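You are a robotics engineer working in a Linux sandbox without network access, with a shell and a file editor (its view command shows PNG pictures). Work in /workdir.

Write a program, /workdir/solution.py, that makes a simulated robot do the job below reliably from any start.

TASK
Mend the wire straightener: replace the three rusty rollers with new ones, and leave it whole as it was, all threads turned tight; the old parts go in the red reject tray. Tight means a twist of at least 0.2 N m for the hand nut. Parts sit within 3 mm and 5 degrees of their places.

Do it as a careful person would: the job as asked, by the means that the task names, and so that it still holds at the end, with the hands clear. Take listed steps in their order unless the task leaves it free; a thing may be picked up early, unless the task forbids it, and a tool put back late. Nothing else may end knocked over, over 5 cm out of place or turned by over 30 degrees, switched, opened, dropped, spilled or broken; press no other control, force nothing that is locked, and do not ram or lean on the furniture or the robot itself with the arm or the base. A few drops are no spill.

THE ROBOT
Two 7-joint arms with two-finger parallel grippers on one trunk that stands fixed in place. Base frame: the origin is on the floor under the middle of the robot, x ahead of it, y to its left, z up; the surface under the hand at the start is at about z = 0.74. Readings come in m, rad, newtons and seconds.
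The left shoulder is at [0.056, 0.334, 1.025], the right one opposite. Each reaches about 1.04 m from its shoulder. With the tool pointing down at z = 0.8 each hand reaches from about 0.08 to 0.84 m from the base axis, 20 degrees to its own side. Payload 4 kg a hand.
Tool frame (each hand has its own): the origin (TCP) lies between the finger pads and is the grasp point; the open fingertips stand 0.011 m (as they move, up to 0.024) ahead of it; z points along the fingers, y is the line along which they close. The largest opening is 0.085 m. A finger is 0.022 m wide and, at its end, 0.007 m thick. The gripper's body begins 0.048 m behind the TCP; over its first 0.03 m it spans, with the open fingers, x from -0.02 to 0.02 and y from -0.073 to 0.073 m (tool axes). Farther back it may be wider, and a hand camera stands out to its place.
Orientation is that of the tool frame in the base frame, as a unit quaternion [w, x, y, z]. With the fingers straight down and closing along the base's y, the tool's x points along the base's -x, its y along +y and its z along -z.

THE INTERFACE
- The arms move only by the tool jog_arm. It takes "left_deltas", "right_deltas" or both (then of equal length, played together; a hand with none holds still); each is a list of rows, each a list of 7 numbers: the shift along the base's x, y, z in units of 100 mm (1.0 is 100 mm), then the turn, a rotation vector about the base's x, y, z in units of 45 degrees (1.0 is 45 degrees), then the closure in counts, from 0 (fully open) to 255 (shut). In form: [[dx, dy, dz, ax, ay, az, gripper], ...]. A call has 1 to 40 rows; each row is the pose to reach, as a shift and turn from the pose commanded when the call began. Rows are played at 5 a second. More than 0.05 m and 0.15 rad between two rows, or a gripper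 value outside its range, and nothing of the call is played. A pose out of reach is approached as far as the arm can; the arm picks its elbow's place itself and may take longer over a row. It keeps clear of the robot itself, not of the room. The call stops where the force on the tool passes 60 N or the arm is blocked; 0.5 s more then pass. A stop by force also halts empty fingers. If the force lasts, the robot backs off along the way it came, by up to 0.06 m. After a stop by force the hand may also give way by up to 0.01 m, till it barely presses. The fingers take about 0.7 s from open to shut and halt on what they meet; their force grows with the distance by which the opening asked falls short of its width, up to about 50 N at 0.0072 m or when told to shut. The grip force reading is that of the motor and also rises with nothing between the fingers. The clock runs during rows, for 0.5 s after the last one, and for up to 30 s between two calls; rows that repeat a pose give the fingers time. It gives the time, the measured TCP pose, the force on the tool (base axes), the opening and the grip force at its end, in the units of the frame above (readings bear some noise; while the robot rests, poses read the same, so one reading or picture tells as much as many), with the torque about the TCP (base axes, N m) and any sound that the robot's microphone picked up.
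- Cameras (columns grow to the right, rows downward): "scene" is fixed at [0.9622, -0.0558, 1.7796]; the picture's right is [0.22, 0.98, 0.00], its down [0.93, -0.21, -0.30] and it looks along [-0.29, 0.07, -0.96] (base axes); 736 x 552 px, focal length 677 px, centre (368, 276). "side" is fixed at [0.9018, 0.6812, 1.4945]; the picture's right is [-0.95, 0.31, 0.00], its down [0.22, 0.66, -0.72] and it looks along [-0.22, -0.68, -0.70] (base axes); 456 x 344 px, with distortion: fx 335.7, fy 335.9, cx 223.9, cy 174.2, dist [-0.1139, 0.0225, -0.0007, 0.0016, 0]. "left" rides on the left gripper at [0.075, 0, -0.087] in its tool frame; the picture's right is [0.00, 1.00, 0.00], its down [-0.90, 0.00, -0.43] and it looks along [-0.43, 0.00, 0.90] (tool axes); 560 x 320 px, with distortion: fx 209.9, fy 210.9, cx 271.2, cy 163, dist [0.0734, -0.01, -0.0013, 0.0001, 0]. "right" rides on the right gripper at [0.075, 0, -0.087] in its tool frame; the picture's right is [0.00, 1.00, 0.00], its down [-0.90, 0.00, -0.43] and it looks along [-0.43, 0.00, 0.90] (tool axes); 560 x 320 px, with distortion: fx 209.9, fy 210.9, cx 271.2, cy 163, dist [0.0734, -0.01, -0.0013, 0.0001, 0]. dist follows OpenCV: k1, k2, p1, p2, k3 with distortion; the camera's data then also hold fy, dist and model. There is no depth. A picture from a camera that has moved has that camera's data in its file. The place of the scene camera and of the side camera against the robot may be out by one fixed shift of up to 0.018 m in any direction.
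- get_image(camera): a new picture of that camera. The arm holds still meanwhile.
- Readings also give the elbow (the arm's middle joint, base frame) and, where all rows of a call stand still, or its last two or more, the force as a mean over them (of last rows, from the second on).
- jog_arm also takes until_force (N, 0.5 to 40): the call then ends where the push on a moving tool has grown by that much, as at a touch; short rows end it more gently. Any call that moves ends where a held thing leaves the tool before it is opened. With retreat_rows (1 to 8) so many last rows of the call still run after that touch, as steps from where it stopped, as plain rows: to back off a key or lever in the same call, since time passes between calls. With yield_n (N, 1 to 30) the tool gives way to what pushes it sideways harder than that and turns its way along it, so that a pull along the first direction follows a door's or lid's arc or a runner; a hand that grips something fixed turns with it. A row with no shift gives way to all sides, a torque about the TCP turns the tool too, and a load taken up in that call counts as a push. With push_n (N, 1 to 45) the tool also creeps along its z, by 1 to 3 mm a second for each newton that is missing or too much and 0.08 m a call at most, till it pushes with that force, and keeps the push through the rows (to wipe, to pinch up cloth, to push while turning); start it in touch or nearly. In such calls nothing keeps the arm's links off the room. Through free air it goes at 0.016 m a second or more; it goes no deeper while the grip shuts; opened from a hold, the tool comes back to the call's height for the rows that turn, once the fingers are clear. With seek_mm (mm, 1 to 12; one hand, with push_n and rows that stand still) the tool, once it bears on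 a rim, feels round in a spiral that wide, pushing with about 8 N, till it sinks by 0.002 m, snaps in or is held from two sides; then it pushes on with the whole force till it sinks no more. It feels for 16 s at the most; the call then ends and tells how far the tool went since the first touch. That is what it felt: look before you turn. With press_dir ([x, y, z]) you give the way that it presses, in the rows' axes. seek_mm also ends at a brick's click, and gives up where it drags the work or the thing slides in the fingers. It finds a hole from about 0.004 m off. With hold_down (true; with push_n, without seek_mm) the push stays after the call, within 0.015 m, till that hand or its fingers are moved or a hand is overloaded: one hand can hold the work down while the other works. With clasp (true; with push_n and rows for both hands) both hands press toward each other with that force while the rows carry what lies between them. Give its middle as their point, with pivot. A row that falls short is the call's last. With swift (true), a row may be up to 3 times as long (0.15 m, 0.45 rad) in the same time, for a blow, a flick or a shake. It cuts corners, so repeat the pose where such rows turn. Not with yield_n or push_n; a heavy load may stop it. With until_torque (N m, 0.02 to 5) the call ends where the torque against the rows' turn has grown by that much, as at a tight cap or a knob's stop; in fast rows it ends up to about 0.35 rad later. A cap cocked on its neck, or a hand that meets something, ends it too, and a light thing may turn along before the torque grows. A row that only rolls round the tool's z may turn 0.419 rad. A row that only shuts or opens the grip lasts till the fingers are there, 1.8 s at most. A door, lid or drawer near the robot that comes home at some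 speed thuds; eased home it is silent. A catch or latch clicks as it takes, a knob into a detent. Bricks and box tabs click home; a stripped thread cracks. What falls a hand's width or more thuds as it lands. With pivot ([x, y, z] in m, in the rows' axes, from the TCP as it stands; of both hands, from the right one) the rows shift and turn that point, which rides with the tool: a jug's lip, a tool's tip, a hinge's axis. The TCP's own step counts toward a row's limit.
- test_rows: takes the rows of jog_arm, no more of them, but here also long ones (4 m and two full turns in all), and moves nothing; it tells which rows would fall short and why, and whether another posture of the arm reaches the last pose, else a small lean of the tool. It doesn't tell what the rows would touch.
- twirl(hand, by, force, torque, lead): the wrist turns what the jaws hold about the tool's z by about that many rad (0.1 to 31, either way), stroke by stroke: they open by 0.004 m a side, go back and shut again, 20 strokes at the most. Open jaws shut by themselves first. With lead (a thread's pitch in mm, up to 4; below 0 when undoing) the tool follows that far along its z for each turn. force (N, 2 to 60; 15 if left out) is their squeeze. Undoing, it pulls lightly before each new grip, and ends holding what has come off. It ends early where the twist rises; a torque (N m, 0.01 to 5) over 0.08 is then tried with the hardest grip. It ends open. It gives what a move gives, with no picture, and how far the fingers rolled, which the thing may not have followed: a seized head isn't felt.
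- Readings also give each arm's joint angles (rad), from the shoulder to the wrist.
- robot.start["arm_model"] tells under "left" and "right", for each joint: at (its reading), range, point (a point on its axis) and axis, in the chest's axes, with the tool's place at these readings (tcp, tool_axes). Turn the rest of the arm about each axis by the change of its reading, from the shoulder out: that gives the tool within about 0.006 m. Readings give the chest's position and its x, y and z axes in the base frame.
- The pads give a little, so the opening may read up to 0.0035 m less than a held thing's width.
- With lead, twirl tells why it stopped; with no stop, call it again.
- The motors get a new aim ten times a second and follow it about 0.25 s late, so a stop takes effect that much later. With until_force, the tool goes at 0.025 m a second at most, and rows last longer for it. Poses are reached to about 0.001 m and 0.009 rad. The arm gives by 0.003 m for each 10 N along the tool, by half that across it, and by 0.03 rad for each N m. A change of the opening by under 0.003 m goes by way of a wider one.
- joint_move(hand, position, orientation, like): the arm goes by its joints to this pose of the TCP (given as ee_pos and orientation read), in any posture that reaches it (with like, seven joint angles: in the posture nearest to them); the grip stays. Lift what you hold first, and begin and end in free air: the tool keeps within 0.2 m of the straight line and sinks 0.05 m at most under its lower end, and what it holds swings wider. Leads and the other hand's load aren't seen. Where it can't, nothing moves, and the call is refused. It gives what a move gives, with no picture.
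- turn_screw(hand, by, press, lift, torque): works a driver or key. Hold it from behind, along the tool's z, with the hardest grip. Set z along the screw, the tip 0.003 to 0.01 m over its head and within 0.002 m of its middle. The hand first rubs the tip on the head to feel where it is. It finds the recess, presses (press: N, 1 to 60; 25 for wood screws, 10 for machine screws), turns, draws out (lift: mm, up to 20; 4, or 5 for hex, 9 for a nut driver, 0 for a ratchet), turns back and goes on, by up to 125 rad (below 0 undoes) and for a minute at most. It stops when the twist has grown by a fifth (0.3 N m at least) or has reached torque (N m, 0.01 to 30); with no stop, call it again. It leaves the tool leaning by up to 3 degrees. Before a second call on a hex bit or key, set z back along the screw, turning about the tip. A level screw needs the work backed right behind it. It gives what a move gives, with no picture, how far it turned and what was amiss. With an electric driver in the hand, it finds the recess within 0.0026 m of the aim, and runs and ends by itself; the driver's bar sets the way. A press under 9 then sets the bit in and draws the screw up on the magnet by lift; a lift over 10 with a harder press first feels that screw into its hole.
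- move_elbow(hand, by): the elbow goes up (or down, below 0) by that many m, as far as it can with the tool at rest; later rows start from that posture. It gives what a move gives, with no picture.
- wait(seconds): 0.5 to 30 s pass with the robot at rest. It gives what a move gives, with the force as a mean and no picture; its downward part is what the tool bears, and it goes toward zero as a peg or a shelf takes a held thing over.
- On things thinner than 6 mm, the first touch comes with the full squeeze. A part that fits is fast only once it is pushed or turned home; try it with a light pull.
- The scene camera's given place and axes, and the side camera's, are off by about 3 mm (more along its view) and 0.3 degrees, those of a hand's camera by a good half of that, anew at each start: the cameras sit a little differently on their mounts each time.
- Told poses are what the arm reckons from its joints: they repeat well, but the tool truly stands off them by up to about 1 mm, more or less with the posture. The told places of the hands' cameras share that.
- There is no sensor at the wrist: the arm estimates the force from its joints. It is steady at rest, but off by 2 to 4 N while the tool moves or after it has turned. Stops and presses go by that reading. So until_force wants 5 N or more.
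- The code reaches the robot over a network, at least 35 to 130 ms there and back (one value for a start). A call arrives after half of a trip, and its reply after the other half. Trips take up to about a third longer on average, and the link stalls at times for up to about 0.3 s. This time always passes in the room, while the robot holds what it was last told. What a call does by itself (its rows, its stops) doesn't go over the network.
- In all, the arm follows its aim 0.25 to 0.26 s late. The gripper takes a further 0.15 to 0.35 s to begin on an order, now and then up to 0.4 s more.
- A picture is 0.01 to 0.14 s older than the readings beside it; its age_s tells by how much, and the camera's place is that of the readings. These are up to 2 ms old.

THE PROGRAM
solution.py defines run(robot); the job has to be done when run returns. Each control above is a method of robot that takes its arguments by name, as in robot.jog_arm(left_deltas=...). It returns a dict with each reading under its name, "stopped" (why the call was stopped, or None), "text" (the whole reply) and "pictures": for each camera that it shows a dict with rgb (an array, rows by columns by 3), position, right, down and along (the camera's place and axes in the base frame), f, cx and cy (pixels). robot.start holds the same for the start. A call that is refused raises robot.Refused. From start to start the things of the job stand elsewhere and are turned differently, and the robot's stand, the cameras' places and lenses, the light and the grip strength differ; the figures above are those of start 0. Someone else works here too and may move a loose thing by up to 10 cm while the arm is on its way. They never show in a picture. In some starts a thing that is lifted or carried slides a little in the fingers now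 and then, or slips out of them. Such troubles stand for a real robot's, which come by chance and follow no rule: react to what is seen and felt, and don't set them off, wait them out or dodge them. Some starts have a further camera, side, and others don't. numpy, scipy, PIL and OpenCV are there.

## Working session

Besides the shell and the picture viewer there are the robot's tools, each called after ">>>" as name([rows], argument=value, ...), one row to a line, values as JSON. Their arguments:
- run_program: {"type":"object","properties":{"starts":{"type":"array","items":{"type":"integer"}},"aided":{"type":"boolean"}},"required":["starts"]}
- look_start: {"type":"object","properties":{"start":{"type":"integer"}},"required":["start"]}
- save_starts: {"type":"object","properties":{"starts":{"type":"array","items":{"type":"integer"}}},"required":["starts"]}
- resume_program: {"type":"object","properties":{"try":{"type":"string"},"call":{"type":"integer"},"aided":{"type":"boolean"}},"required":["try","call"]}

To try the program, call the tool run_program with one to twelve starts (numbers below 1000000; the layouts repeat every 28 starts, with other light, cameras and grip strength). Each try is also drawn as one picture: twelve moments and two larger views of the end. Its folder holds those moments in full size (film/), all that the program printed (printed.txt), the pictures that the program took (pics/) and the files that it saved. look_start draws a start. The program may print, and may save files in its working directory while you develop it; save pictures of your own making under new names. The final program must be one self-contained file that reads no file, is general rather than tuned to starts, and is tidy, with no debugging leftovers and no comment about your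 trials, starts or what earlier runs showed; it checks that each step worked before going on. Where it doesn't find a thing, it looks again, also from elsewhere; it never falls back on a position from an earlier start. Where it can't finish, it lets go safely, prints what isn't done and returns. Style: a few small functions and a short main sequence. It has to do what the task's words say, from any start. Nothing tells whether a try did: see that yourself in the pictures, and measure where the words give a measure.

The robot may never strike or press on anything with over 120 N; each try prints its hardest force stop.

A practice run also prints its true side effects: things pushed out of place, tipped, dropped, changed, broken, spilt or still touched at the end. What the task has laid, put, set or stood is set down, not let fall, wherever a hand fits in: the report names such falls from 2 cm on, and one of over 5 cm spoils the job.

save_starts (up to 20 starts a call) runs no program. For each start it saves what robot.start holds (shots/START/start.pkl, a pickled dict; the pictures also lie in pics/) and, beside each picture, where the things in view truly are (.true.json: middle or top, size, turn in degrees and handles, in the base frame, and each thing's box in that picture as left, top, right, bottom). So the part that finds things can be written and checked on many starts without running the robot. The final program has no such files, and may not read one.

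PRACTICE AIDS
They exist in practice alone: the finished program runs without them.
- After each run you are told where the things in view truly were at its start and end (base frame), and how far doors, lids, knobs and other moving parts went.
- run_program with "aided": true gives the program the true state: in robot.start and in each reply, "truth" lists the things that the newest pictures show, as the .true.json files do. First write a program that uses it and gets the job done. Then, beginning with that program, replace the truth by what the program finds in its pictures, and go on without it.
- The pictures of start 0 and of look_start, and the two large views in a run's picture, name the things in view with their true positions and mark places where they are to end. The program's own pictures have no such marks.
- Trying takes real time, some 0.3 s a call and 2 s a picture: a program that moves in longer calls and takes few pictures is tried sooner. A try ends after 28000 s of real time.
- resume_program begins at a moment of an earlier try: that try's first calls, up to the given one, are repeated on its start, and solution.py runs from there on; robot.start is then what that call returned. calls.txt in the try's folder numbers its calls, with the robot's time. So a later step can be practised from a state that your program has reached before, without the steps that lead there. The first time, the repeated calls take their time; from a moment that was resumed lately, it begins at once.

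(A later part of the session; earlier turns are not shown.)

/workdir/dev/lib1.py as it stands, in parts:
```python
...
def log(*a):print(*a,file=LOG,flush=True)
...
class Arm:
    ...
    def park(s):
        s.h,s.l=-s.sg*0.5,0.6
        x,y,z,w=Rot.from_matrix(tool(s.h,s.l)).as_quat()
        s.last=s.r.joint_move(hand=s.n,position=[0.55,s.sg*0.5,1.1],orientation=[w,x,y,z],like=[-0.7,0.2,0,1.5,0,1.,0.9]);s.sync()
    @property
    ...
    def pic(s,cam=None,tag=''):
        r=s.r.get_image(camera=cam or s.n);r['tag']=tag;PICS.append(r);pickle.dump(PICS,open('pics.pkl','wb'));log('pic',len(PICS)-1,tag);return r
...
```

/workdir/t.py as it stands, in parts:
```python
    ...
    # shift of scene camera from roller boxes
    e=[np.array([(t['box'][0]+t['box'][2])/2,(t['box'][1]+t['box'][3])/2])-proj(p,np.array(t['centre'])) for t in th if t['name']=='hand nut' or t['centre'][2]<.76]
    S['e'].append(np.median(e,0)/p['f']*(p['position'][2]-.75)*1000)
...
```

View /workdir/v/a.png

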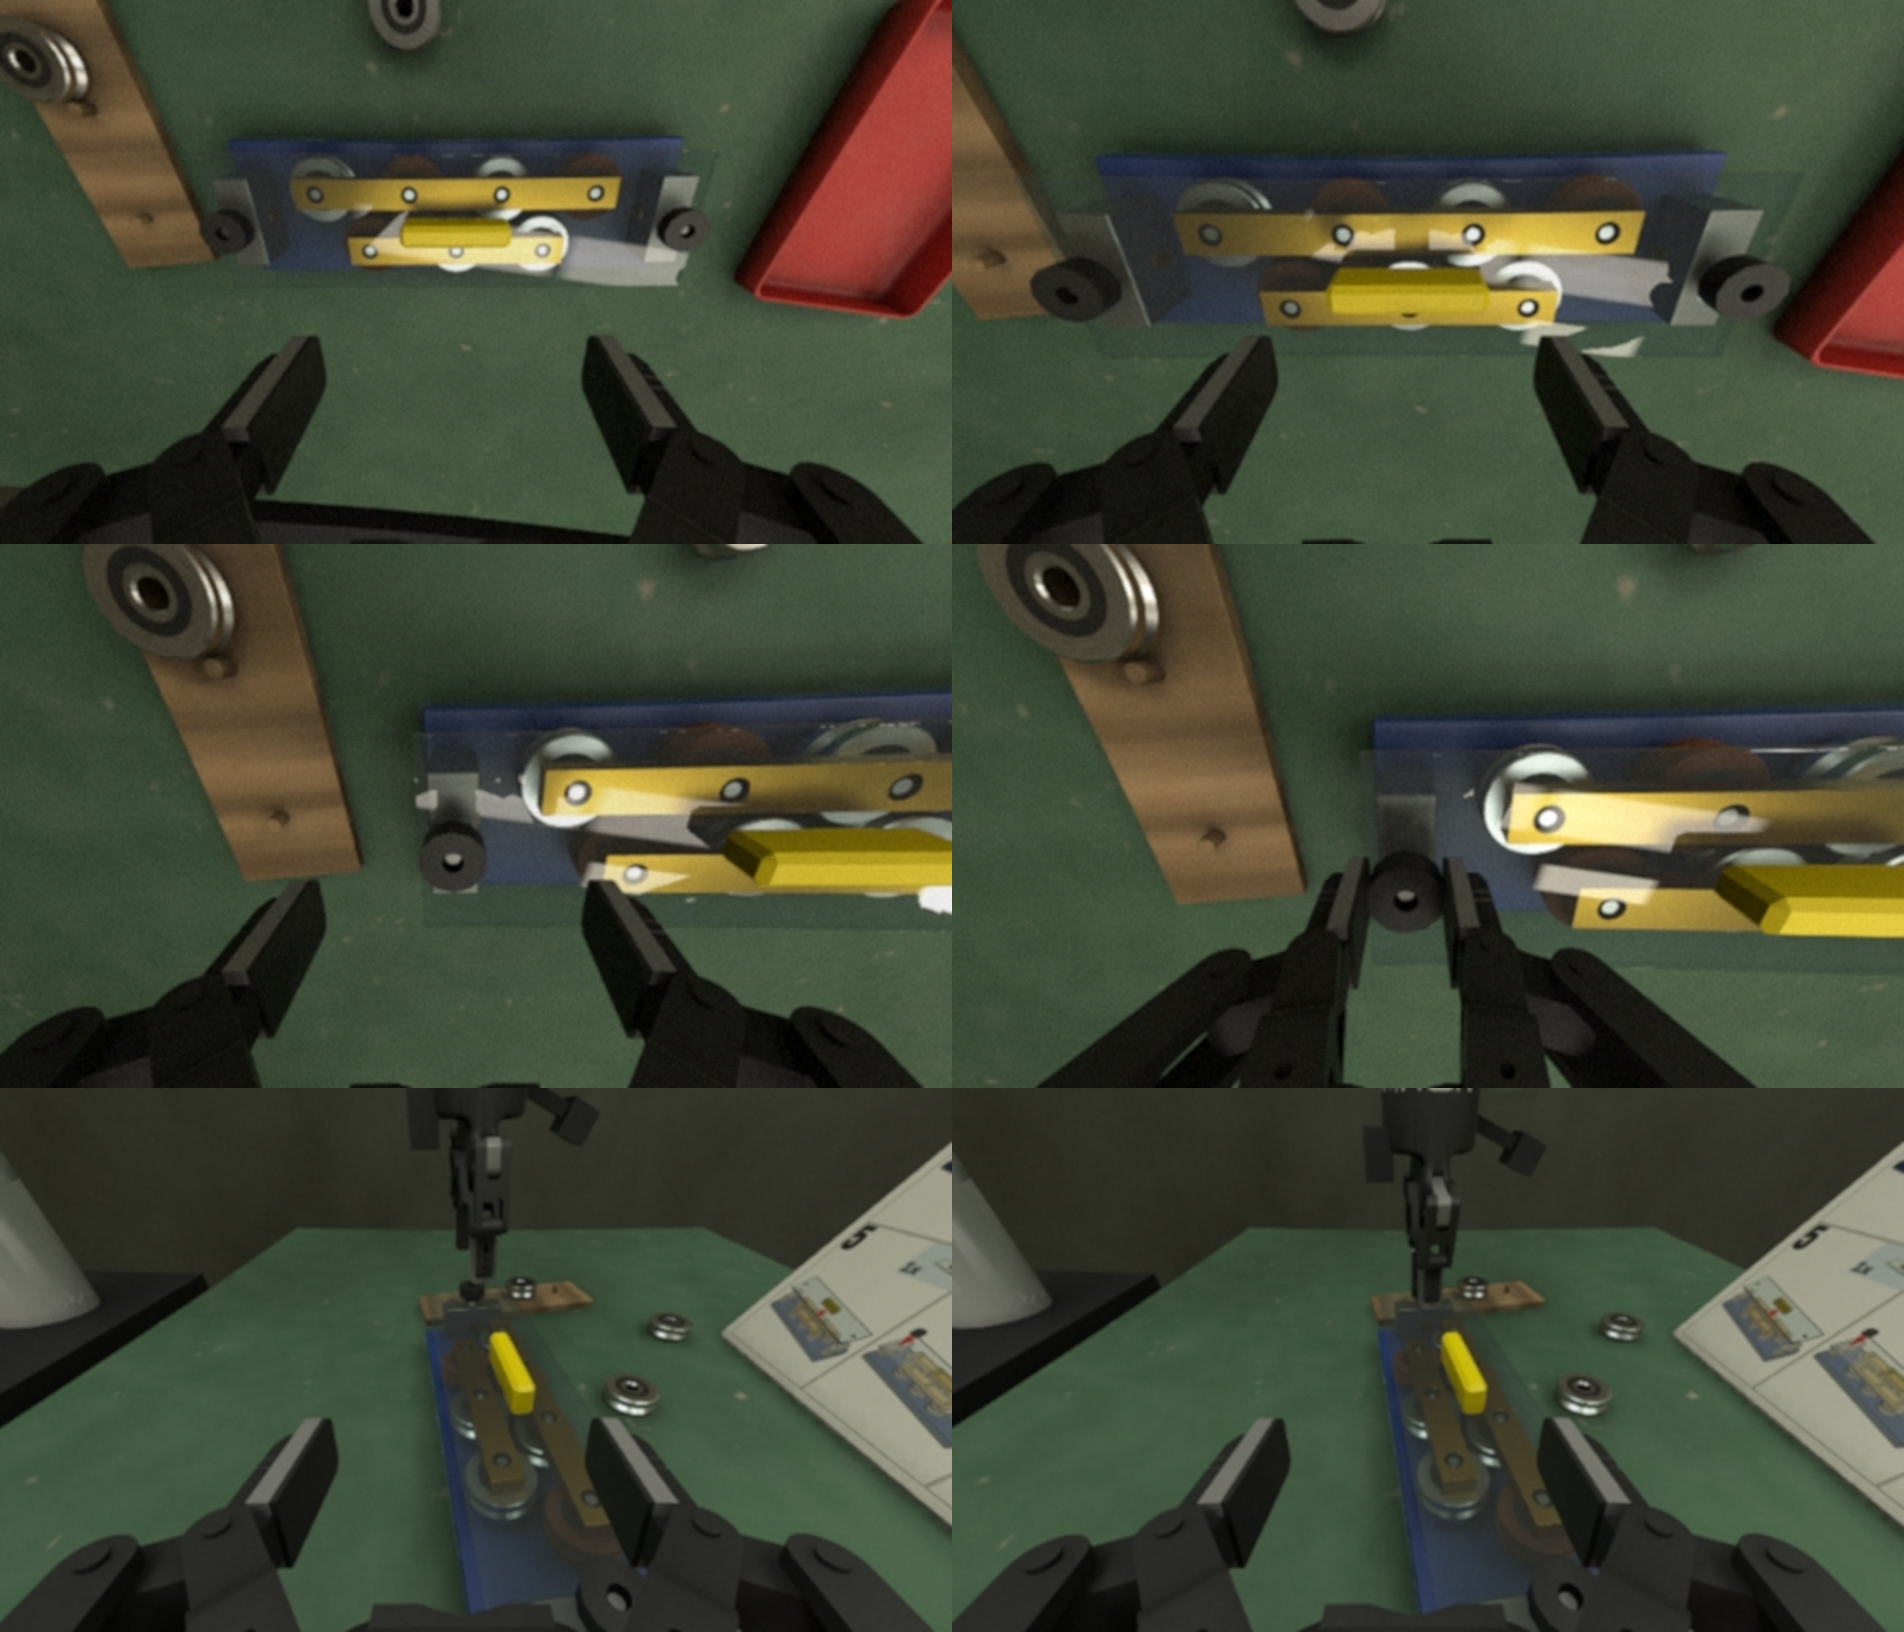

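```bash
cd /workdir; rm v/*.png; sed -i "s/if t\['name'\]=='hand nut' or t\['centre'\]\[2\]<.76\]/if 'box' in t and (t['name']=='hand nut' or t['centre'][2]<.76)]/" t.py; python3 t.py
```

```text
[60.86 78.74 61.33] [101.81 118.11  87.36]
[[ -4.   1.   7.  -7.   5.  16.   5.   4. -16.  -2.  10.   5.  -5.  -6.  10.   1.  -0.   9.   6.   2.  -0.   6.   5.   5.  13.   4.  -1.   2.   6.   1.  -6.  -5.   4. -10.  -9.  -9.  -6.  -5.   0.
    5.]
 [ -8.  -9.   9.  -7.  -7.  -4.   7.   0.  -3.   8.  -2.   5.   9.   2.  -7.  -1.   9. -11.  -8.  -5.  12.   0.   7.  -3.  -5.  -4.   1.   0.   5.  -2. -10.  -3. -14.  -2.  -3.  -8. -14.  -1. -10.
    7.]]
```

View /workdir/v/a.png

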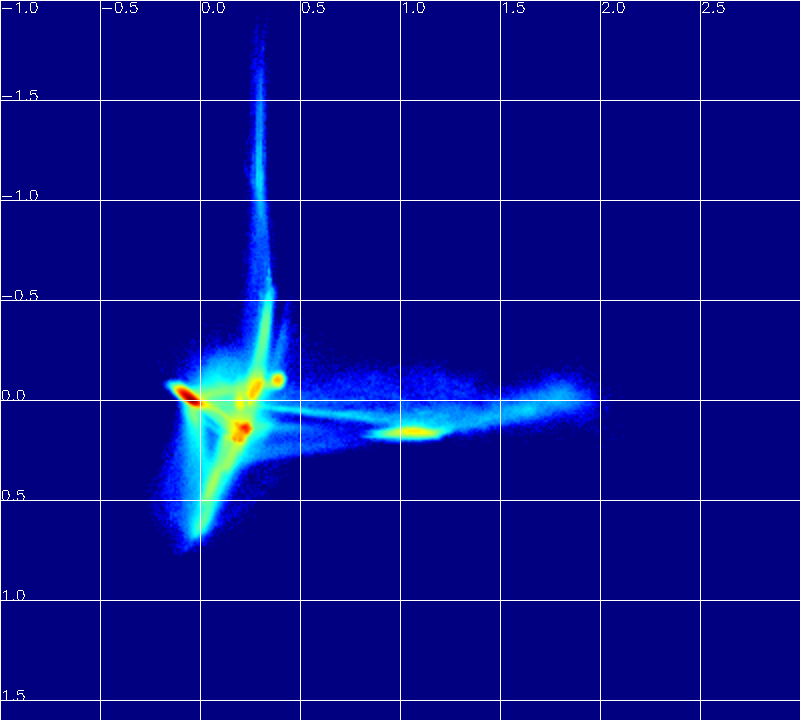

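```bash
cd /workdir; cat > t.py <<'E'
import pickle, numpy as np, cv2
from PIL import Image
np.set_printoptions(precision=2,suppress=True,linewidth=200)
s=pickle.load(open('shots/0/start.pkl','rb'));r=s['pictures']['scene']['rgb'];im=np.array(Image.open('shots/0/pics/000_scene.png'))
print(np.abs(r.astype(int)-im).max())
def f(r,pts):
    l=np.log(cv2.GaussianBlur(r.astype(np.float32),(0,0),1)+4);t=None
    for n,(u,v) in pts.items():
        x=l[v,u];t=x if t is None else t;x=x-t;print(n,r[v,u],np.array([x[0]-x[1],x[2]-x[1],x.mean()]))
f(r,dict(table=(300,400),t2=(100,250),t3=(650,450),shadow=(520,260),wood=(232,330),wood2=(240,360),sheet=(400,100),red=(570,250),blue=(385,365),brass=(388,307),rust=(412,337),yellow=(425,280),nut=(357,354),roller=(253,445),roller2=(138,342),floor=(60,105),block=(375,366)))
P=pickle.load(open('runs/003_start27/pics.pkl','rb'));r=P[4]['pictures']['left']['rgb']
f(r,dict(table=(300,50),t2=(50,150),t3=(500,30),wood=(160,130),blue=(400,100),blue2=(290,190),brass=(480,140),brass2=(380,150),rust=(420,120),yellow=(500,180),nut=(256,185),roller=(70,45),finger=(170,240)))
E
python3 t.py
```

```text
0
table [73 95 76] [0. 0. 0.]
t2 [59 80 62] [-0.03 -0.03 -0.18]
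t3 [ 83 109  87] [-0.01 -0.01  0.12]
shadow [58 78 62] [-0.01  0.   -0.19]
wood [68 55 37] [ 0.45 -0.15 -0.31]
wood2 [128 108  79] [ 0.42 -0.09  0.22]
sheet [164 163 152] [0.26 0.14 0.64]
red [182  74  70] [1.12 0.16 0.2 ]
blue [54 68 92] [ 0.05  0.5  -0.13]
brass [107  95  50] [ 0.36 -0.41 -0.01]
rust [68 58 51] [ 0.4   0.11 -0.31]
yellow [218 202  51] [ 0.33 -1.12  0.47]
nut [60 61 61] [ 0.23  0.2  -0.29]
roller [111 114 112] [0.23 0.19 0.33]
roller2 [35 36 33] [ 0.24  0.14 -0.57]
floor [65 61 44] [ 0.32 -0.09 -0.35]
block [108 118 115] [0.17 0.19 0.33]
table [58 74 55] [0. 0. 0.]
t2 [58 75 53] [-0.03 -0.05  0.  ]
t3 [64 81 59] [ 0.01 -0.    0.13]
wood [124  99  66] [ 0.45 -0.09  0.43]
blue [39 43 61] [ 0.11  0.6  -0.25]
blue2 [60 69 83] [0.1  0.47 0.14]
brass [117  98  44] [ 0.4  -0.45  0.26]
brass2 [233 219 148] [ 0.29 -0.09  1.13]
rust [53 46 37] [ 0.36  0.12 -0.29]
yellow [129 111   8] [ 0.36 -1.75 -0.01]
nut [54 53 48] [ 0.25  0.2  -0.17]
roller [67 63 49] [ 0.28  0.04 -0.04]
finger [18 19 17] [ 0.16  0.09 -1.12]
```

```bash
cd /workdir; mkdir -p src; cat > src/a_model.py <<'E'
"""Mend the wire straightener: take it apart, swap the rusty rollers and put it together again.

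Every thing, the hands too, is modelled as a few rounded prisms. The same shapes serve to find
it in pictures, to tell what hides what, and to keep moves clear. Lengths are in metres.
"""
import itertools

import cv2
import numpy as np
from scipy.spatial.transform import Rotation

TABLE = 0.74
UP = np.array([0.0, 0.0, 1.0])
RNG = np.random.default_rng(0)


class Trouble(Exception):
    """A step could not be done."""


# ---------------------------------------------------------------- poses

def frame(shift=(0, 0, 0), turn=(0, 0, 0)):
    pose = np.eye(4)
    pose[:3, :3] = Rotation.from_rotvec(turn).as_matrix()
    pose[:3, 3] = shift
    return pose


def carried(pose, points):
    return points @ pose[:3, :3].T + pose[:3, 3]


def shifted(pose, shift):
    return frame(shift) @ pose


def turn_of(pose):
    return Rotation.from_matrix(pose[:3, :3]).as_rotvec()


def tilt_of(pose):
    return np.arccos(min(abs(pose[2, 2]), 1.0))


def wrapped(angle):
    return (angle + np.pi) % (2 * np.pi) - np.pi


inverse, norm = np.linalg.inv, np.linalg.norm


# ---------------------------------------------------------------- shapes

def block(length, width, bottom, top, x=0, y=0, corner=0):
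    """An upright prism, given in mm. A flat one is only a marking or the mouth of a hole."""
    return np.array([x, y, bottom, top, length / 2, width / 2, corner]) / 1000


def disc(diameter, bottom, top, x=0, y=0):
    return block(diameter, diameter, bottom, top, x, y, diameter / 2)


LONG_ROW, SHORT_ROW, STUDS = (-93, -31, 31, 93), (-62, 0, 62), (-145, 145)
PINS = [(x, 20) for x in LONG_ROW] + [(x, -20) for x in SHORT_ROW]
ROLLER = [disc(44, 0, 18), disc(28, 18, 18), disc(17, 18, 18), disc(11, 18, 18)]

# kind: (colour of the first prism's top, prisms)
KINDS = {
    "body": ("blue", [block(320, 100, 0, 14)]
             + [block(22, 60, 14, 55, x) for x in STUDS] + [disc(8, 55, 71, x) for x in STUDS]
             + [disc(7, 14, 53, x, y) for x, y in PINS]),
    "roller": ("grey", ROLLER),
    "rusty roller": ("rust", ROLLER),
    "long bar": ("brass", [block(214, 20, 0, 12)] + [disc(11, 12, 12, x) for x in LONG_ROW]),
    "short bar": ("brass", [block(152, 20, 0, 12)] + [disc(11, 12, 12, x) for x in SHORT_ROW]),
    "guard": ("yellow", [block(70, 14, 5, 27), block(320, 92, 0, 5)]),
    "nut": ("grey", [disc(26.5, 0, 16), disc(9, 16, 16)]),
    "tray": ("red", [block(210, 135, 0, 30, corner=10)]),
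    "board": ("wood", [block(230, 70, 0, 10)] + [disc(8, 10, 22, x) for x in (-70, 0, 70)]),
    "sheet": ("grey", [block(420, 300, -160, 0, y=150)]),
}
SHEET_SLOPE = 1.0


def outline(prism, spacing, grow=0.0):
    """Points round the top of a prism, with their outward normals."""
    x, y, _, top, half_x, half_y, corner = prism
    half = np.array([half_x, half_y]) - corner
    points, normals = [], []
    for k in range(4):
        out = np.array([np.cos(k * np.pi / 2), np.sin(k * np.pi / 2)])
        along = np.array([-out[1], out[0]])
        count = int(np.ceil(2 * half[1 - k % 2] / spacing - 1e-6))
        for t in (np.arange(count) + 0.5) / max(count, 1):
            points.append(half * (out + (2 * t - 1) * along))
            normals.append(out)
        count = int(np.ceil((corner + grow) * np.pi / 2 / spacing))
        for t in (np.arange(count) + 0.5) / max(count, 1) * np.pi / 2:
            points.append(half * (out + along))
            normals.append(np.cos(t) * out + np.sin(t) * along)
    normals = np.pad(normals, ((0, 0), (0, 1)))
    return np.pad(points, ((0, 0), (0, 1))) + (corner + grow) * normals + [x, y, top], normals


class Thing:
    """A rigid thing, placed in the room or on the thing that bears it."""

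    def __init__(self, kind, place, bearer=None):
        self.kind, self.place, self.bearer = kind, place, bearer
        self.seat = place

    @property
    def prisms(self):
        return KINDS[self.kind][1]

    @property
    def round(self):
        return self.prisms[0][4] == self.prisms[0][6]

    @property
    def pose(self):
        return self.bearer.pose @ self.place if self.bearer else self.place

    def put(self, pose, bearer):
        self.bearer = bearer
        self.place = inverse(bearer.pose) @ pose if bearer else pose

    def distance(self, points):
        """Signed distance from each point to the thing."""
        x, y, z = carried(inverse(self.pose), points).T
        nearest = np.inf
        for mid_x, mid_y, bottom, top, half_x, half_y, corner in self.prisms:
            if top > bottom:
                flat = beyond(abs(x - mid_x) - half_x + corner, abs(y - mid_y) - half_y + corner)
                nearest = np.minimum(nearest, beyond(flat - corner, np.maximum(bottom - z, z - top)))
        return nearest.T


def beyond(a, b):
    return np.hypot(np.maximum(a, 0), np.maximum(b, 0)) + np.minimum(np.maximum(a, b), 0)


def skin(prism, grow=0.0):
    """Points spread over the sides of a prism."""
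    spacing = np.clip(min(prism[4:6]), 0.004, 0.016)
    ring = outline(prism, spacing, grow + 1e-5)[0]
    height = prism[3] - prism[2]
    return np.vstack([ring - UP * t for t in np.linspace(0, height, int(height / spacing / 1.5) + 2)])


E
cat > src/b_see.py <<'E'
# ---------------------------------------------------------------- seeing

# Colours as log(red / green) and log(blue / green), less those of the table.
PALETTE = [("table", 0.0, 0.0), ("grey", 0.25, 0.16), ("blue", 0.08, 0.5), ("wood", 0.44, -0.11),
           ("floor", 0.28, -0.08), ("brass", 0.37, -0.42), ("yellow", 0.35, -1.3),
           ("rust", 0.52, 0.1), ("red", 1.15, 0.15)]


class Picture:
    def __init__(self, data, mount):
        self.data, self.mount = data, mount
        self.rgb = cv2.GaussianBlur(np.float32(data["rgb"]), (0, 0), 0.6)
        axes = np.column_stack([data["right"], data["down"], data["along"]])
        self.told = frame(data["position"], Rotation.from_matrix(axes).as_rotvec())
        logs = np.log(cv2.GaussianBlur(self.rgb, (0, 0), 0.8) + 4)
        tint = logs[..., ::2] - logs[..., 1:2]
        green = tint.sum(-1)
        self.tint = tint - np.median(tint[green < np.percentile(green, 12) + 0.15], axis=0)

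    def camera(self, change=np.zeros(6)):
        """The camera's pose, corrected for how it sits on its mount."""
        return self.told @ frame(*(self.mount + change).reshape(2, 3))

    def pixels(self, points, change=np.zeros(6)):
        x, y, z = np.moveaxis(carried(inverse(self.camera(change)), points), -1, 0)
        x, y = x / np.maximum(z, 1e-3), y / np.maximum(z, 1e-3)
        k1, k2, p1, p2, k3 = self.data.get("dist", np.zeros(5))
        r = np.minimum(x * x + y * y, 3.0)
        gain = 1 + r * (k1 + r * (k2 + r * k3)) + np.clip(2 * (p1 * y + p2 * x), -0.1, 0.1)
        u = self.data["f"] * (x * gain + p2 * r) + self.data["cx"]
        v = self.data.get("fy", self.data["f"]) * (y * gain + p1 * r) + self.data["cy"]
        return np.stack([u, v], -1) - 0.5

    def coloured(self, colour):
        gaps = [norm(self.tint - entry[1:], axis=-1) for entry in PALETTE]
        return np.argmin(gaps, axis=0) == [entry[0] for entry in PALETTE].index(colour)

    def covered(self, things, grow=0.002):
        mask = np.zeros(self.rgb.shape[:2], np.uint8)
        for thing in things:
            for prism in thing.prisms:
                points = carried(thing.pose, skin(prism, grow))
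                points = points[carried(inverse(self.camera()), points)[:, 2] > 0.02]
                if len(points):
                    cv2.fillConvexPoly(mask, cv2.convexHull(np.int32(self.pixels(points))), 1)
        return mask > 0


def sample(image, pixels):
    """The image's values at a 2-d array of pixel positions; zero outside it."""
    return cv2.remap(np.float32(image), np.float32(pixels), None, cv2.INTER_LINEAR)


def search(picture, thing, others, around=None, radius=0.16):
    """Where on the table the thing's top is best seen by its colour, and how well (0 to 1)."""
    face = thing.prisms[0]
    rest = frame(turn=[SHEET_SLOPE * (thing.kind == "sheet"), 0, 0])
    spacing = (face[4] + face[5]) / 8
    rim = outline(face, spacing)[0]
    inside = carried(rest, np.vstack([rim + (rim.mean(0) - rim) * t for t in (0.08, 0.3, 0.6)]))
    outside = carried(rest, outline(face, spacing, 0.008)[0])
    seen = np.float32(picture.coloured(KINDS[thing.kind][0]) & ~picture.covered(others))

    def placed(places, points):
        flat = (points[..., 0] + 1j * points[..., 1]) * np.exp(1j * places[:, 2:])
        height = np.broadcast_to(points[..., 2] + TABLE, flat.shape)
        return np.stack([flat.real + places[:, :1], flat.imag + places[:, 1:2], height], -1)

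    def share(places, points):
        return sample(seen, picture.pixels(placed(places, points))).mean(1)

    grid = np.stack(np.meshgrid(np.arange(0.25, 1.15, 0.005), np.arange(-0.75, 0.75, 0.005)), -1)
    hit = sample(seen, picture.pixels(np.insert(grid, 2, TABLE + face[3], axis=-1))) > 0.5
    if around is not None:
        hit &= norm(grid - around[:2], axis=-1) < radius + face[4]
    if not hit.any():
        return thing.pose, 0.0
    places = np.column_stack([RNG.choice(grid[hit], 6000), RNG.uniform(-np.pi, np.pi, 6000)])
    for scatter in 0.7 ** np.arange(11):
        scores = share(places, inside) - share(places, outside)
        best = places[np.argsort(-scores)[:int(4 + 40 * scatter)]]
        steps = RNG.normal(size=(500, 3)) * scatter * [spacing, spacing, 0.2]
        places = np.vstack([best, RNG.choice(best, 500) + steps])
    x, y, yaw = places[0]
    return frame([x, y, TABLE], UP * yaw) @ rest, scores.max()


def visible_edges(picture, parts, things):
    """Points on the parts' upper edges that nothing hides, with their outward normals."""
    eye = picture.camera()[:3, 3]
    spacing = 2.5 * norm(eye - parts[0].pose[:3, 3]) / picture.data["f"]
    edges = [(part.pose, *outline(prism, spacing * (1 if prism[6] else 2)))
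             for part in parts for prism in part.prisms]
    points = np.vstack([carried(pose, ring) for pose, ring, _ in edges])
    normals = np.vstack([out @ pose[:3, :3].T for pose, _, out in edges])
    pixels = picture.pixels(points)
    shown = ((pixels > 4) & (pixels < np.array(picture.rgb.shape[1::-1]) - 5)).all(1)
    sight = (eye - points) / norm(eye - points, axis=1, keepdims=True)
    rays = points[:, None] + sight[:, None] * np.geomspace(0.001, 0.1, 30)[:, None]
    for thing in things:
        if isinstance(thing, Arm):
            shown &= sample(picture.covered([thing]), pixels[None])[0] == 0
        elif thing.kind not in ("tray", "sheet"):
            shown &= thing.distance(rays, opaque=True).min(1) > -0.0003
    return points[shown], normals[shown]


OFFSETS = np.arange(-24, 24.1, 0.5)


def edge_profiles(picture, thing, things):
    """Edge strength across each expected edge, and how the edges move with thing and camera."""
    parts = [thing] + [part for part in things if part.bearer is thing]
    points, normals = visible_edges(picture, parts, things)
    if len(points) == 0:
        return np.zeros((0, len(OFFSETS))), np.zeros((0, 12))
    pixels = picture.pixels(points)
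    along = picture.pixels(points + 1e-4 * np.cross(thing.pose[:3, 2], normals)) - pixels
    across = along[:, ::-1] * [-1, 1] / norm(along, axis=1, keepdims=True)
    line = pixels[:, None] + across[:, None] * OFFSETS[:, None]
    shade = cv2.remap(np.sqrt(picture.rgb + 10), np.float32(line), None, cv2.INTER_CUBIC,
                      borderMode=cv2.BORDER_REPLICATE)
    slope = np.gradient(shade, 0.5, axis=1)
    strength = norm(slope - 0.5 * slope.mean(-1, keepdims=True), axis=-1)
    local = carried(inverse(thing.pose), points)
    moves = [picture.pixels(carried(thing.pose @ frame(d[:3], d[3:6]), local), d[6:]) - pixels
             for d in np.eye(12) * 1e-5]
    return strength ** 2 / (strength ** 2 + 0.1 ** 2), np.einsum("knd,nd->nk", moves, across) / 1e-5


def nearest_edges(strength, window):
    """For each profile, the offset in pixels of the likeliest edge and its weight."""
    before, at, after = strength[:, :-2], strength[:, 1:-1], strength[:, 2:]
    bend = np.minimum(before - 2 * at + after, -1e-9)
    offset = OFFSETS[1:-1] + 0.25 * np.clip((before - after) / bend, -1, 1)
    weight = at * ((at > before) & (at >= after)) * np.exp(-0.5 * (offset / window) ** 2)
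    choice = np.arange(len(at)), weight.argmax(1)
    return offset[choice], weight[choice]


def align(pictures, thing, things, spread, mount_spread=np.zeros(6)):
    """Fit the thing's pose, and the camera's mount, to the edges seen. Gives the share found.

    The spreads tell how far each may be out: three shifts and three turns, in its own axes.
    """
    spread = np.append(spread, mount_spread)
    moved = np.zeros(12)
    for window in (None, None, 1.5, 1.0, 0.8, 0.8):
        profiles = [edge_profiles(picture, thing, things) for picture in pictures]
        strength, motion = (np.vstack(part) for part in zip(*profiles))
        if len(strength) < 12:
            return 0.0
        motion = motion * spread
        if window:
            offset, weight = nearest_edges(strength, window)
            pull = motion.T * weight
            step = np.linalg.solve(pull @ motion + np.eye(12), pull @ offset - moved)
        else:
            step = best_leap(strength, motion, moved)
        moved += step
        thing.put(thing.pose @ frame(*(step * spread)[:6].reshape(2, 3)), thing.bearer)
        pictures[0].mount += (step * spread)[6:]
    return weight.mean()


def best_leap(strength, motion, moved):
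    """Search widely for the change that lays the most expected edges on seen ones."""
    rows = np.arange(0, len(strength), len(strength) // 400 + 1)
    ridges = strength - cv2.blur(strength, (15, 1))
    best = np.zeros((1, 12))
    for scatter in 0.65 ** np.arange(8):
        leaps = np.vstack([best, RNG.choice(best, 1000) + scatter * RNG.normal(size=(1000, 12))])
        columns = np.clip(np.rint(2 * (leaps @ motion[rows].T - OFFSETS[0])), 0, len(OFFSETS) - 1)
        scores = ridges[rows, np.int32(columns)].mean(1) - 0.002 * ((leaps + moved) ** 2).sum(1)
        best = leaps[np.argsort(-scores)[:15]] * motion.any(0)
    return best[0]


E
python3 - <<'E'
import re
s=open('/workdir/src/a_model.py').read()
s=s.replace('''    def distance(self, points):
        """Signed distance from each point to the thing."""
        x, y, z = carried(inverse(self.pose), points).T
        nearest = np.inf
        for mid_x, mid_y, bottom, top, half_x, half_y, corner in self.prisms:''','''    def distance(self, points, opaque=False):
        """Signed distance from each point to the thing, or to what of it hides the view."""
        x, y, z = carried(inverse(self.pose), points).T
        prisms = self.prisms[:1] if opaque and self.kind == "guard" else self.prisms
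        nearest = np.inf
        for mid_x, mid_y, bottom, top, half_x, half_y, corner in prisms:''')
open('/workdir/src/a_model.py','w').write(s)
E
cat > dev/viz.py <<'E'
def draw(pic,parts,things,sc=2,crop=None,col=(255,0,255)):
    im=cv2.resize(np.uint8(pic.data['rgb']),None,fx=sc,fy=sc,interpolation=cv2.INTER_CUBIC)
    im=np.uint8(255*(im/255.)**0.75)
    for t in parts:
        P,_=visible_edges(pic,[t],things)
        for u,v in (pic.pixels(P)+.5)*sc-.5:cv2.circle(im,(int(round(u*16)),int(round(v*16))),10 if sc>2 else 4,col,-1,cv2.LINE_AA,4)
    if crop is not None:
        u,v=(pic.pixels(parts[0].pose[:3,3]+UP*.01)*sc).astype(int);w,h=crop
        im=np.pad(im,((h,h),(w,w),(0,0)));u=int(np.clip(u,0,im.shape[1]-2*w));v=int(np.clip(v,0,im.shape[0]-2*h));im=im[v+h//2:v+h//2+h,u+w//2:u+w//2+w]
    return np.ascontiguousarray(im)
def label(im,t):
    cv2.putText(im,t,(3,13),0,.42,(0,0,0),3);cv2.putText(im,t,(3,13),0,.42,(255,255,0),1);return im
def mont(ims,cols,out='v/a.png'):
    h=max(i.shape[0] for i in ims);w=max(i.shape[1] for i in ims);W=np.zeros((h*-(-len(ims)//cols),w*cols,3),np.uint8)
    for k,i in enumerate(ims):W[h*(k//cols):h*(k//cols)+i.shape[0],w*(k%cols):w*(k%cols)+i.shape[1]]=i
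    cv2.imwrite(out,W[...,::-1])
E
cat > t.py <<'E'
import pickle,glob,time
for f in ('src/a_model.py','src/b_see.py','dev/viz.py'):exec(open(f).read())
class Arm:pass
np.set_printoptions(precision=3,suppress=True,linewidth=200)
ims=[]
for d in sorted(glob.glob('runs/004*')):
    r=pickle.load(open(d+'/pics.pkl','rb'))[0];pic=Picture(r['pictures']['scene'],np.zeros(6));T=[];o=[];t0=time.time()
    for k in ('body','tray','sheet','roller','roller','roller','roller','board'):
        t=Thing(k,np.eye(4));p,s=search(pic,t,T);t.put(p,None);T.append(t);o.append('%s %.2f'%(k[:3],s))
    print(d[9:],o,round(time.time()-t0,1))
    ims.append(cv2.resize(draw(pic,T,[],1),(552,414),interpolation=cv2.INTER_AREA))
mont(ims,3)
E
python3 t.py
```

```text
start0 ['bod 0.39', 'tra 1.00', 'she 0.80', 'rol 1.00', 'rol 1.00', 'rol 1.00', 'rol 0.82', 'boa 1.00'] 1.2
start1 ['bod 0.37', 'tra 1.00', 'she 0.74', 'rol 1.00', 'rol 1.00', 'rol 0.83', 'rol 0.43', 'boa 0.99'] 1.2
start12 ['bod 0.35', 'tra 0.76', 'she 0.54', 'rol 1.00', 'rol 1.00', 'rol 0.94', 'rol 0.78', 'boa 0.99'] 1.1
start14 ['bod 0.35', 'tra 1.00', 'she 0.65', 'rol 1.00', 'rol 1.00', 'rol 0.98', 'rol 0.61', 'boa 0.97'] 1.2
start15 ['bod 0.32', 'tra 1.00', 'she 0.92', 'rol 1.00', 'rol 1.00', 'rol 1.00', 'rol 0.77', 'boa 0.70'] 1.1
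start20 ['bod 0.36', 'tra 1.00', 'she 0.92', 'rol 1.00', 'rol 1.00', 'rol 1.00', 'rol 0.74', 'boa 0.91'] 1.2
start21 ['bod 0.38', 'tra 1.00', 'she 0.95', 'rol 1.00', 'rol 1.00', 'rol 0.96', 'rol 0.79', 'boa 0.85'] 1.1
start24 ['bod 0.35', 'tra 0.96', 'she 0.74', 'rol 1.00', 'rol 1.00', 'rol 1.00', 'rol 0.57', 'boa 0.86'] 1.2
start27 ['bod 0.36', 'tra 1.00', 'she 0.79', 'rol 1.00', 'rol 1.00', 'rol 1.00', 'rol 0.75', 'boa 0.71'] 1.1
start32 ['bod 0.38', 'tra 0.98', 'she 0.90', 'rol 1.00', 'rol 1.00', 'rol 0.85', 'rol 0.78', 'boa 0.98'] 1.2
start4 ['bod 0.36', 'tra 0.84', 'she 0.72', 'rol 1.00', 'rol 1.00', 'rol 0.95', 'rol 0.82', 'boa 0.97'] 1.2
start8 ['bod 0.35', 'tra 0.95', 'she 0.64', 'rol 1.00', 'rol 1.00', 'rol 0.52', 'rol 0.49', 'boa 1.00'] 1.2
```

View /workdir/v/a.png

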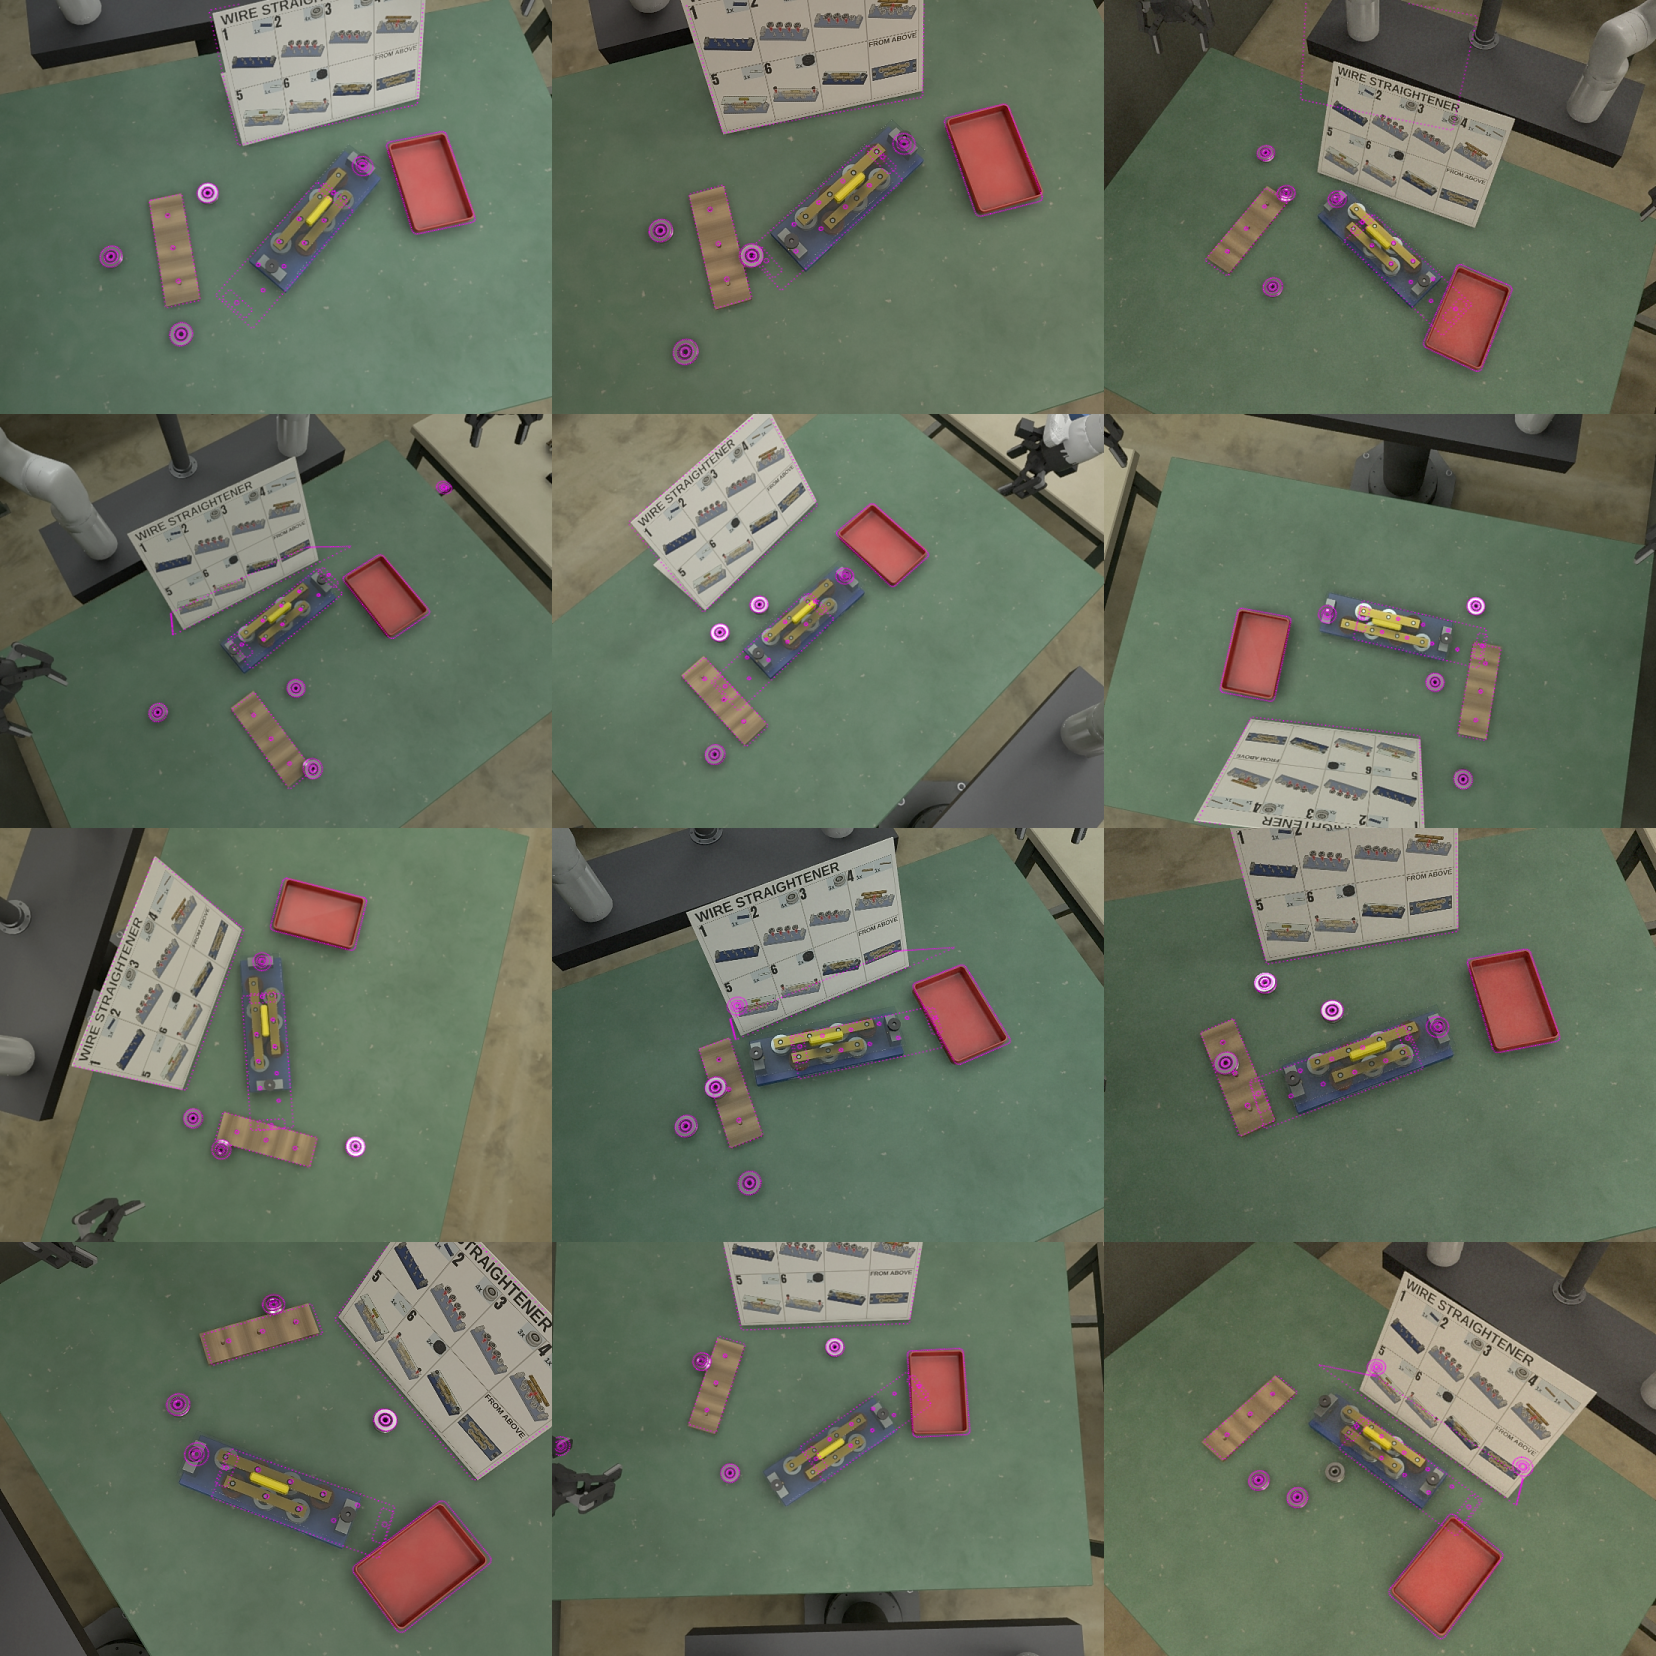

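```bash
cd /workdir; python3 - <<'E'
s=open('src/b_see.py').read()
s=s.replace('''        green = tint.sum(-1)
        self.tint = tint - np.median(tint[green < np.percentile(green, 12) + 0.15], axis=0)
''','''        faded = tint.max(-1)
        table = faded < np.percentile(faded, 12) + 0.08
        self.tint = tint - np.median(tint[table], axis=0)
        self.light = logs.mean(-1) - np.median(logs[table].mean(-1))
''')
s=s.replace('''    def coloured(self, colour):
''','''    def coloured(self, colour):
        if colour == "white":
            return self.coloured("grey") & (self.light > 0.3)
''')
s=s.replace('''    if not hit.any():
        return thing.pose, 0.0
''','''    if not hit.any():
        return thing.pose, 0.0
    if thing.kind == "body":
        seen = np.maximum(seen, 0.6 * ~picture.coloured("table"))
''')
s=s.replace('''        scores = share(places, inside) - share(places, outside)
''','''        foot, tip = np.moveaxis(placed(places, rest[:3, [3, 2]].T), 1, 0)
        sight = picture.camera()[:3, 3] - foot
        facing = ((tip - foot) * sight).sum(1) > 0.35 * norm(sight, axis=1)
        scores = (share(places, inside) - share(places, outside)) * facing
''')
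open('src/b_see.py','w').write(s)
s=open('src/a_model.py').read()
s=s.replace('"sheet": ("grey"','"sheet": ("white"')
open('src/a_model.py','w').write(s)
E
cat > dev/common.py <<'E'
import pickle,glob,time,json,sys
for f in ('src/a_model.py','src/b_see.py','dev/viz.py'):exec(compile(open(f).read(),f,'exec'))
class Arm:pass
np.set_printoptions(precision=2,suppress=True,linewidth=200)
def assembly(pose):
    b=Thing('body',pose);mm=lambda *a:frame(np.array(a)/1000)
    return [b]+[Thing('roller',mm(x,y,24),b) for x,y in PINS]+[Thing('long bar',mm(0,20,42),b),Thing('short bar',mm(0,-20,42),b),Thing('guard',mm(0,0,55),b)]+[Thing('nut',mm(x,0,60),b) for x in STUDS]
def truebody(r):
    b=[t for t in r['truth'] if t['name']=='straightener body'][0];n=[t['centre'] for t in r['truth'] if t['name']=='hand nut']
    return frame([*b['centre'][:2],TABLE],UP*np.radians(b['yaw']))
E
cat > t.py <<'E'
exec(open('dev/common.py').read())
P=pickle.load(open('runs/003_start27/pics.pkl','rb'))
T=assembly(truebody(P[0]));m=np.zeros(6)
pics=[Picture(P[i]['pictures']['left'],m) for i in (2,3,4,9)]
t=time.time();q=align(pics,T[0],T,[.001,.001,.0005,0,0,.01],[.002]*3+[.003]*3);print(q,m*1000,T[0].pose[:3,3]*1000,time.time()-t)
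m2=np.zeros(6);p2=Picture(P[7]['pictures']['right'],m2);print(align([p2],T[0],T,[0]*6,[.002]*3+[.003]*3),m2*1000)
a=draw(pics[1],T,T,4)[300:900,150:2050];b=draw(pics[3],T,T,5)[450:1250,1150:2350];c=draw(p2,T,T,4)[440:1240,900:1600]
cv2.imwrite('v/a.png',np.vstack([a,np.hstack([b,c])])[...,::-1])
E
python3 t.py
```

```text
0.6547689512869713 [ 3.09 -1.25  2.45  1.34 -1.66 -2.03] [603.93 111.6  740.09] 1.2149276733398438
0.6551416310514336 [ 0.74  0.07 -0.65  4.35 -3.21  1.62]
```

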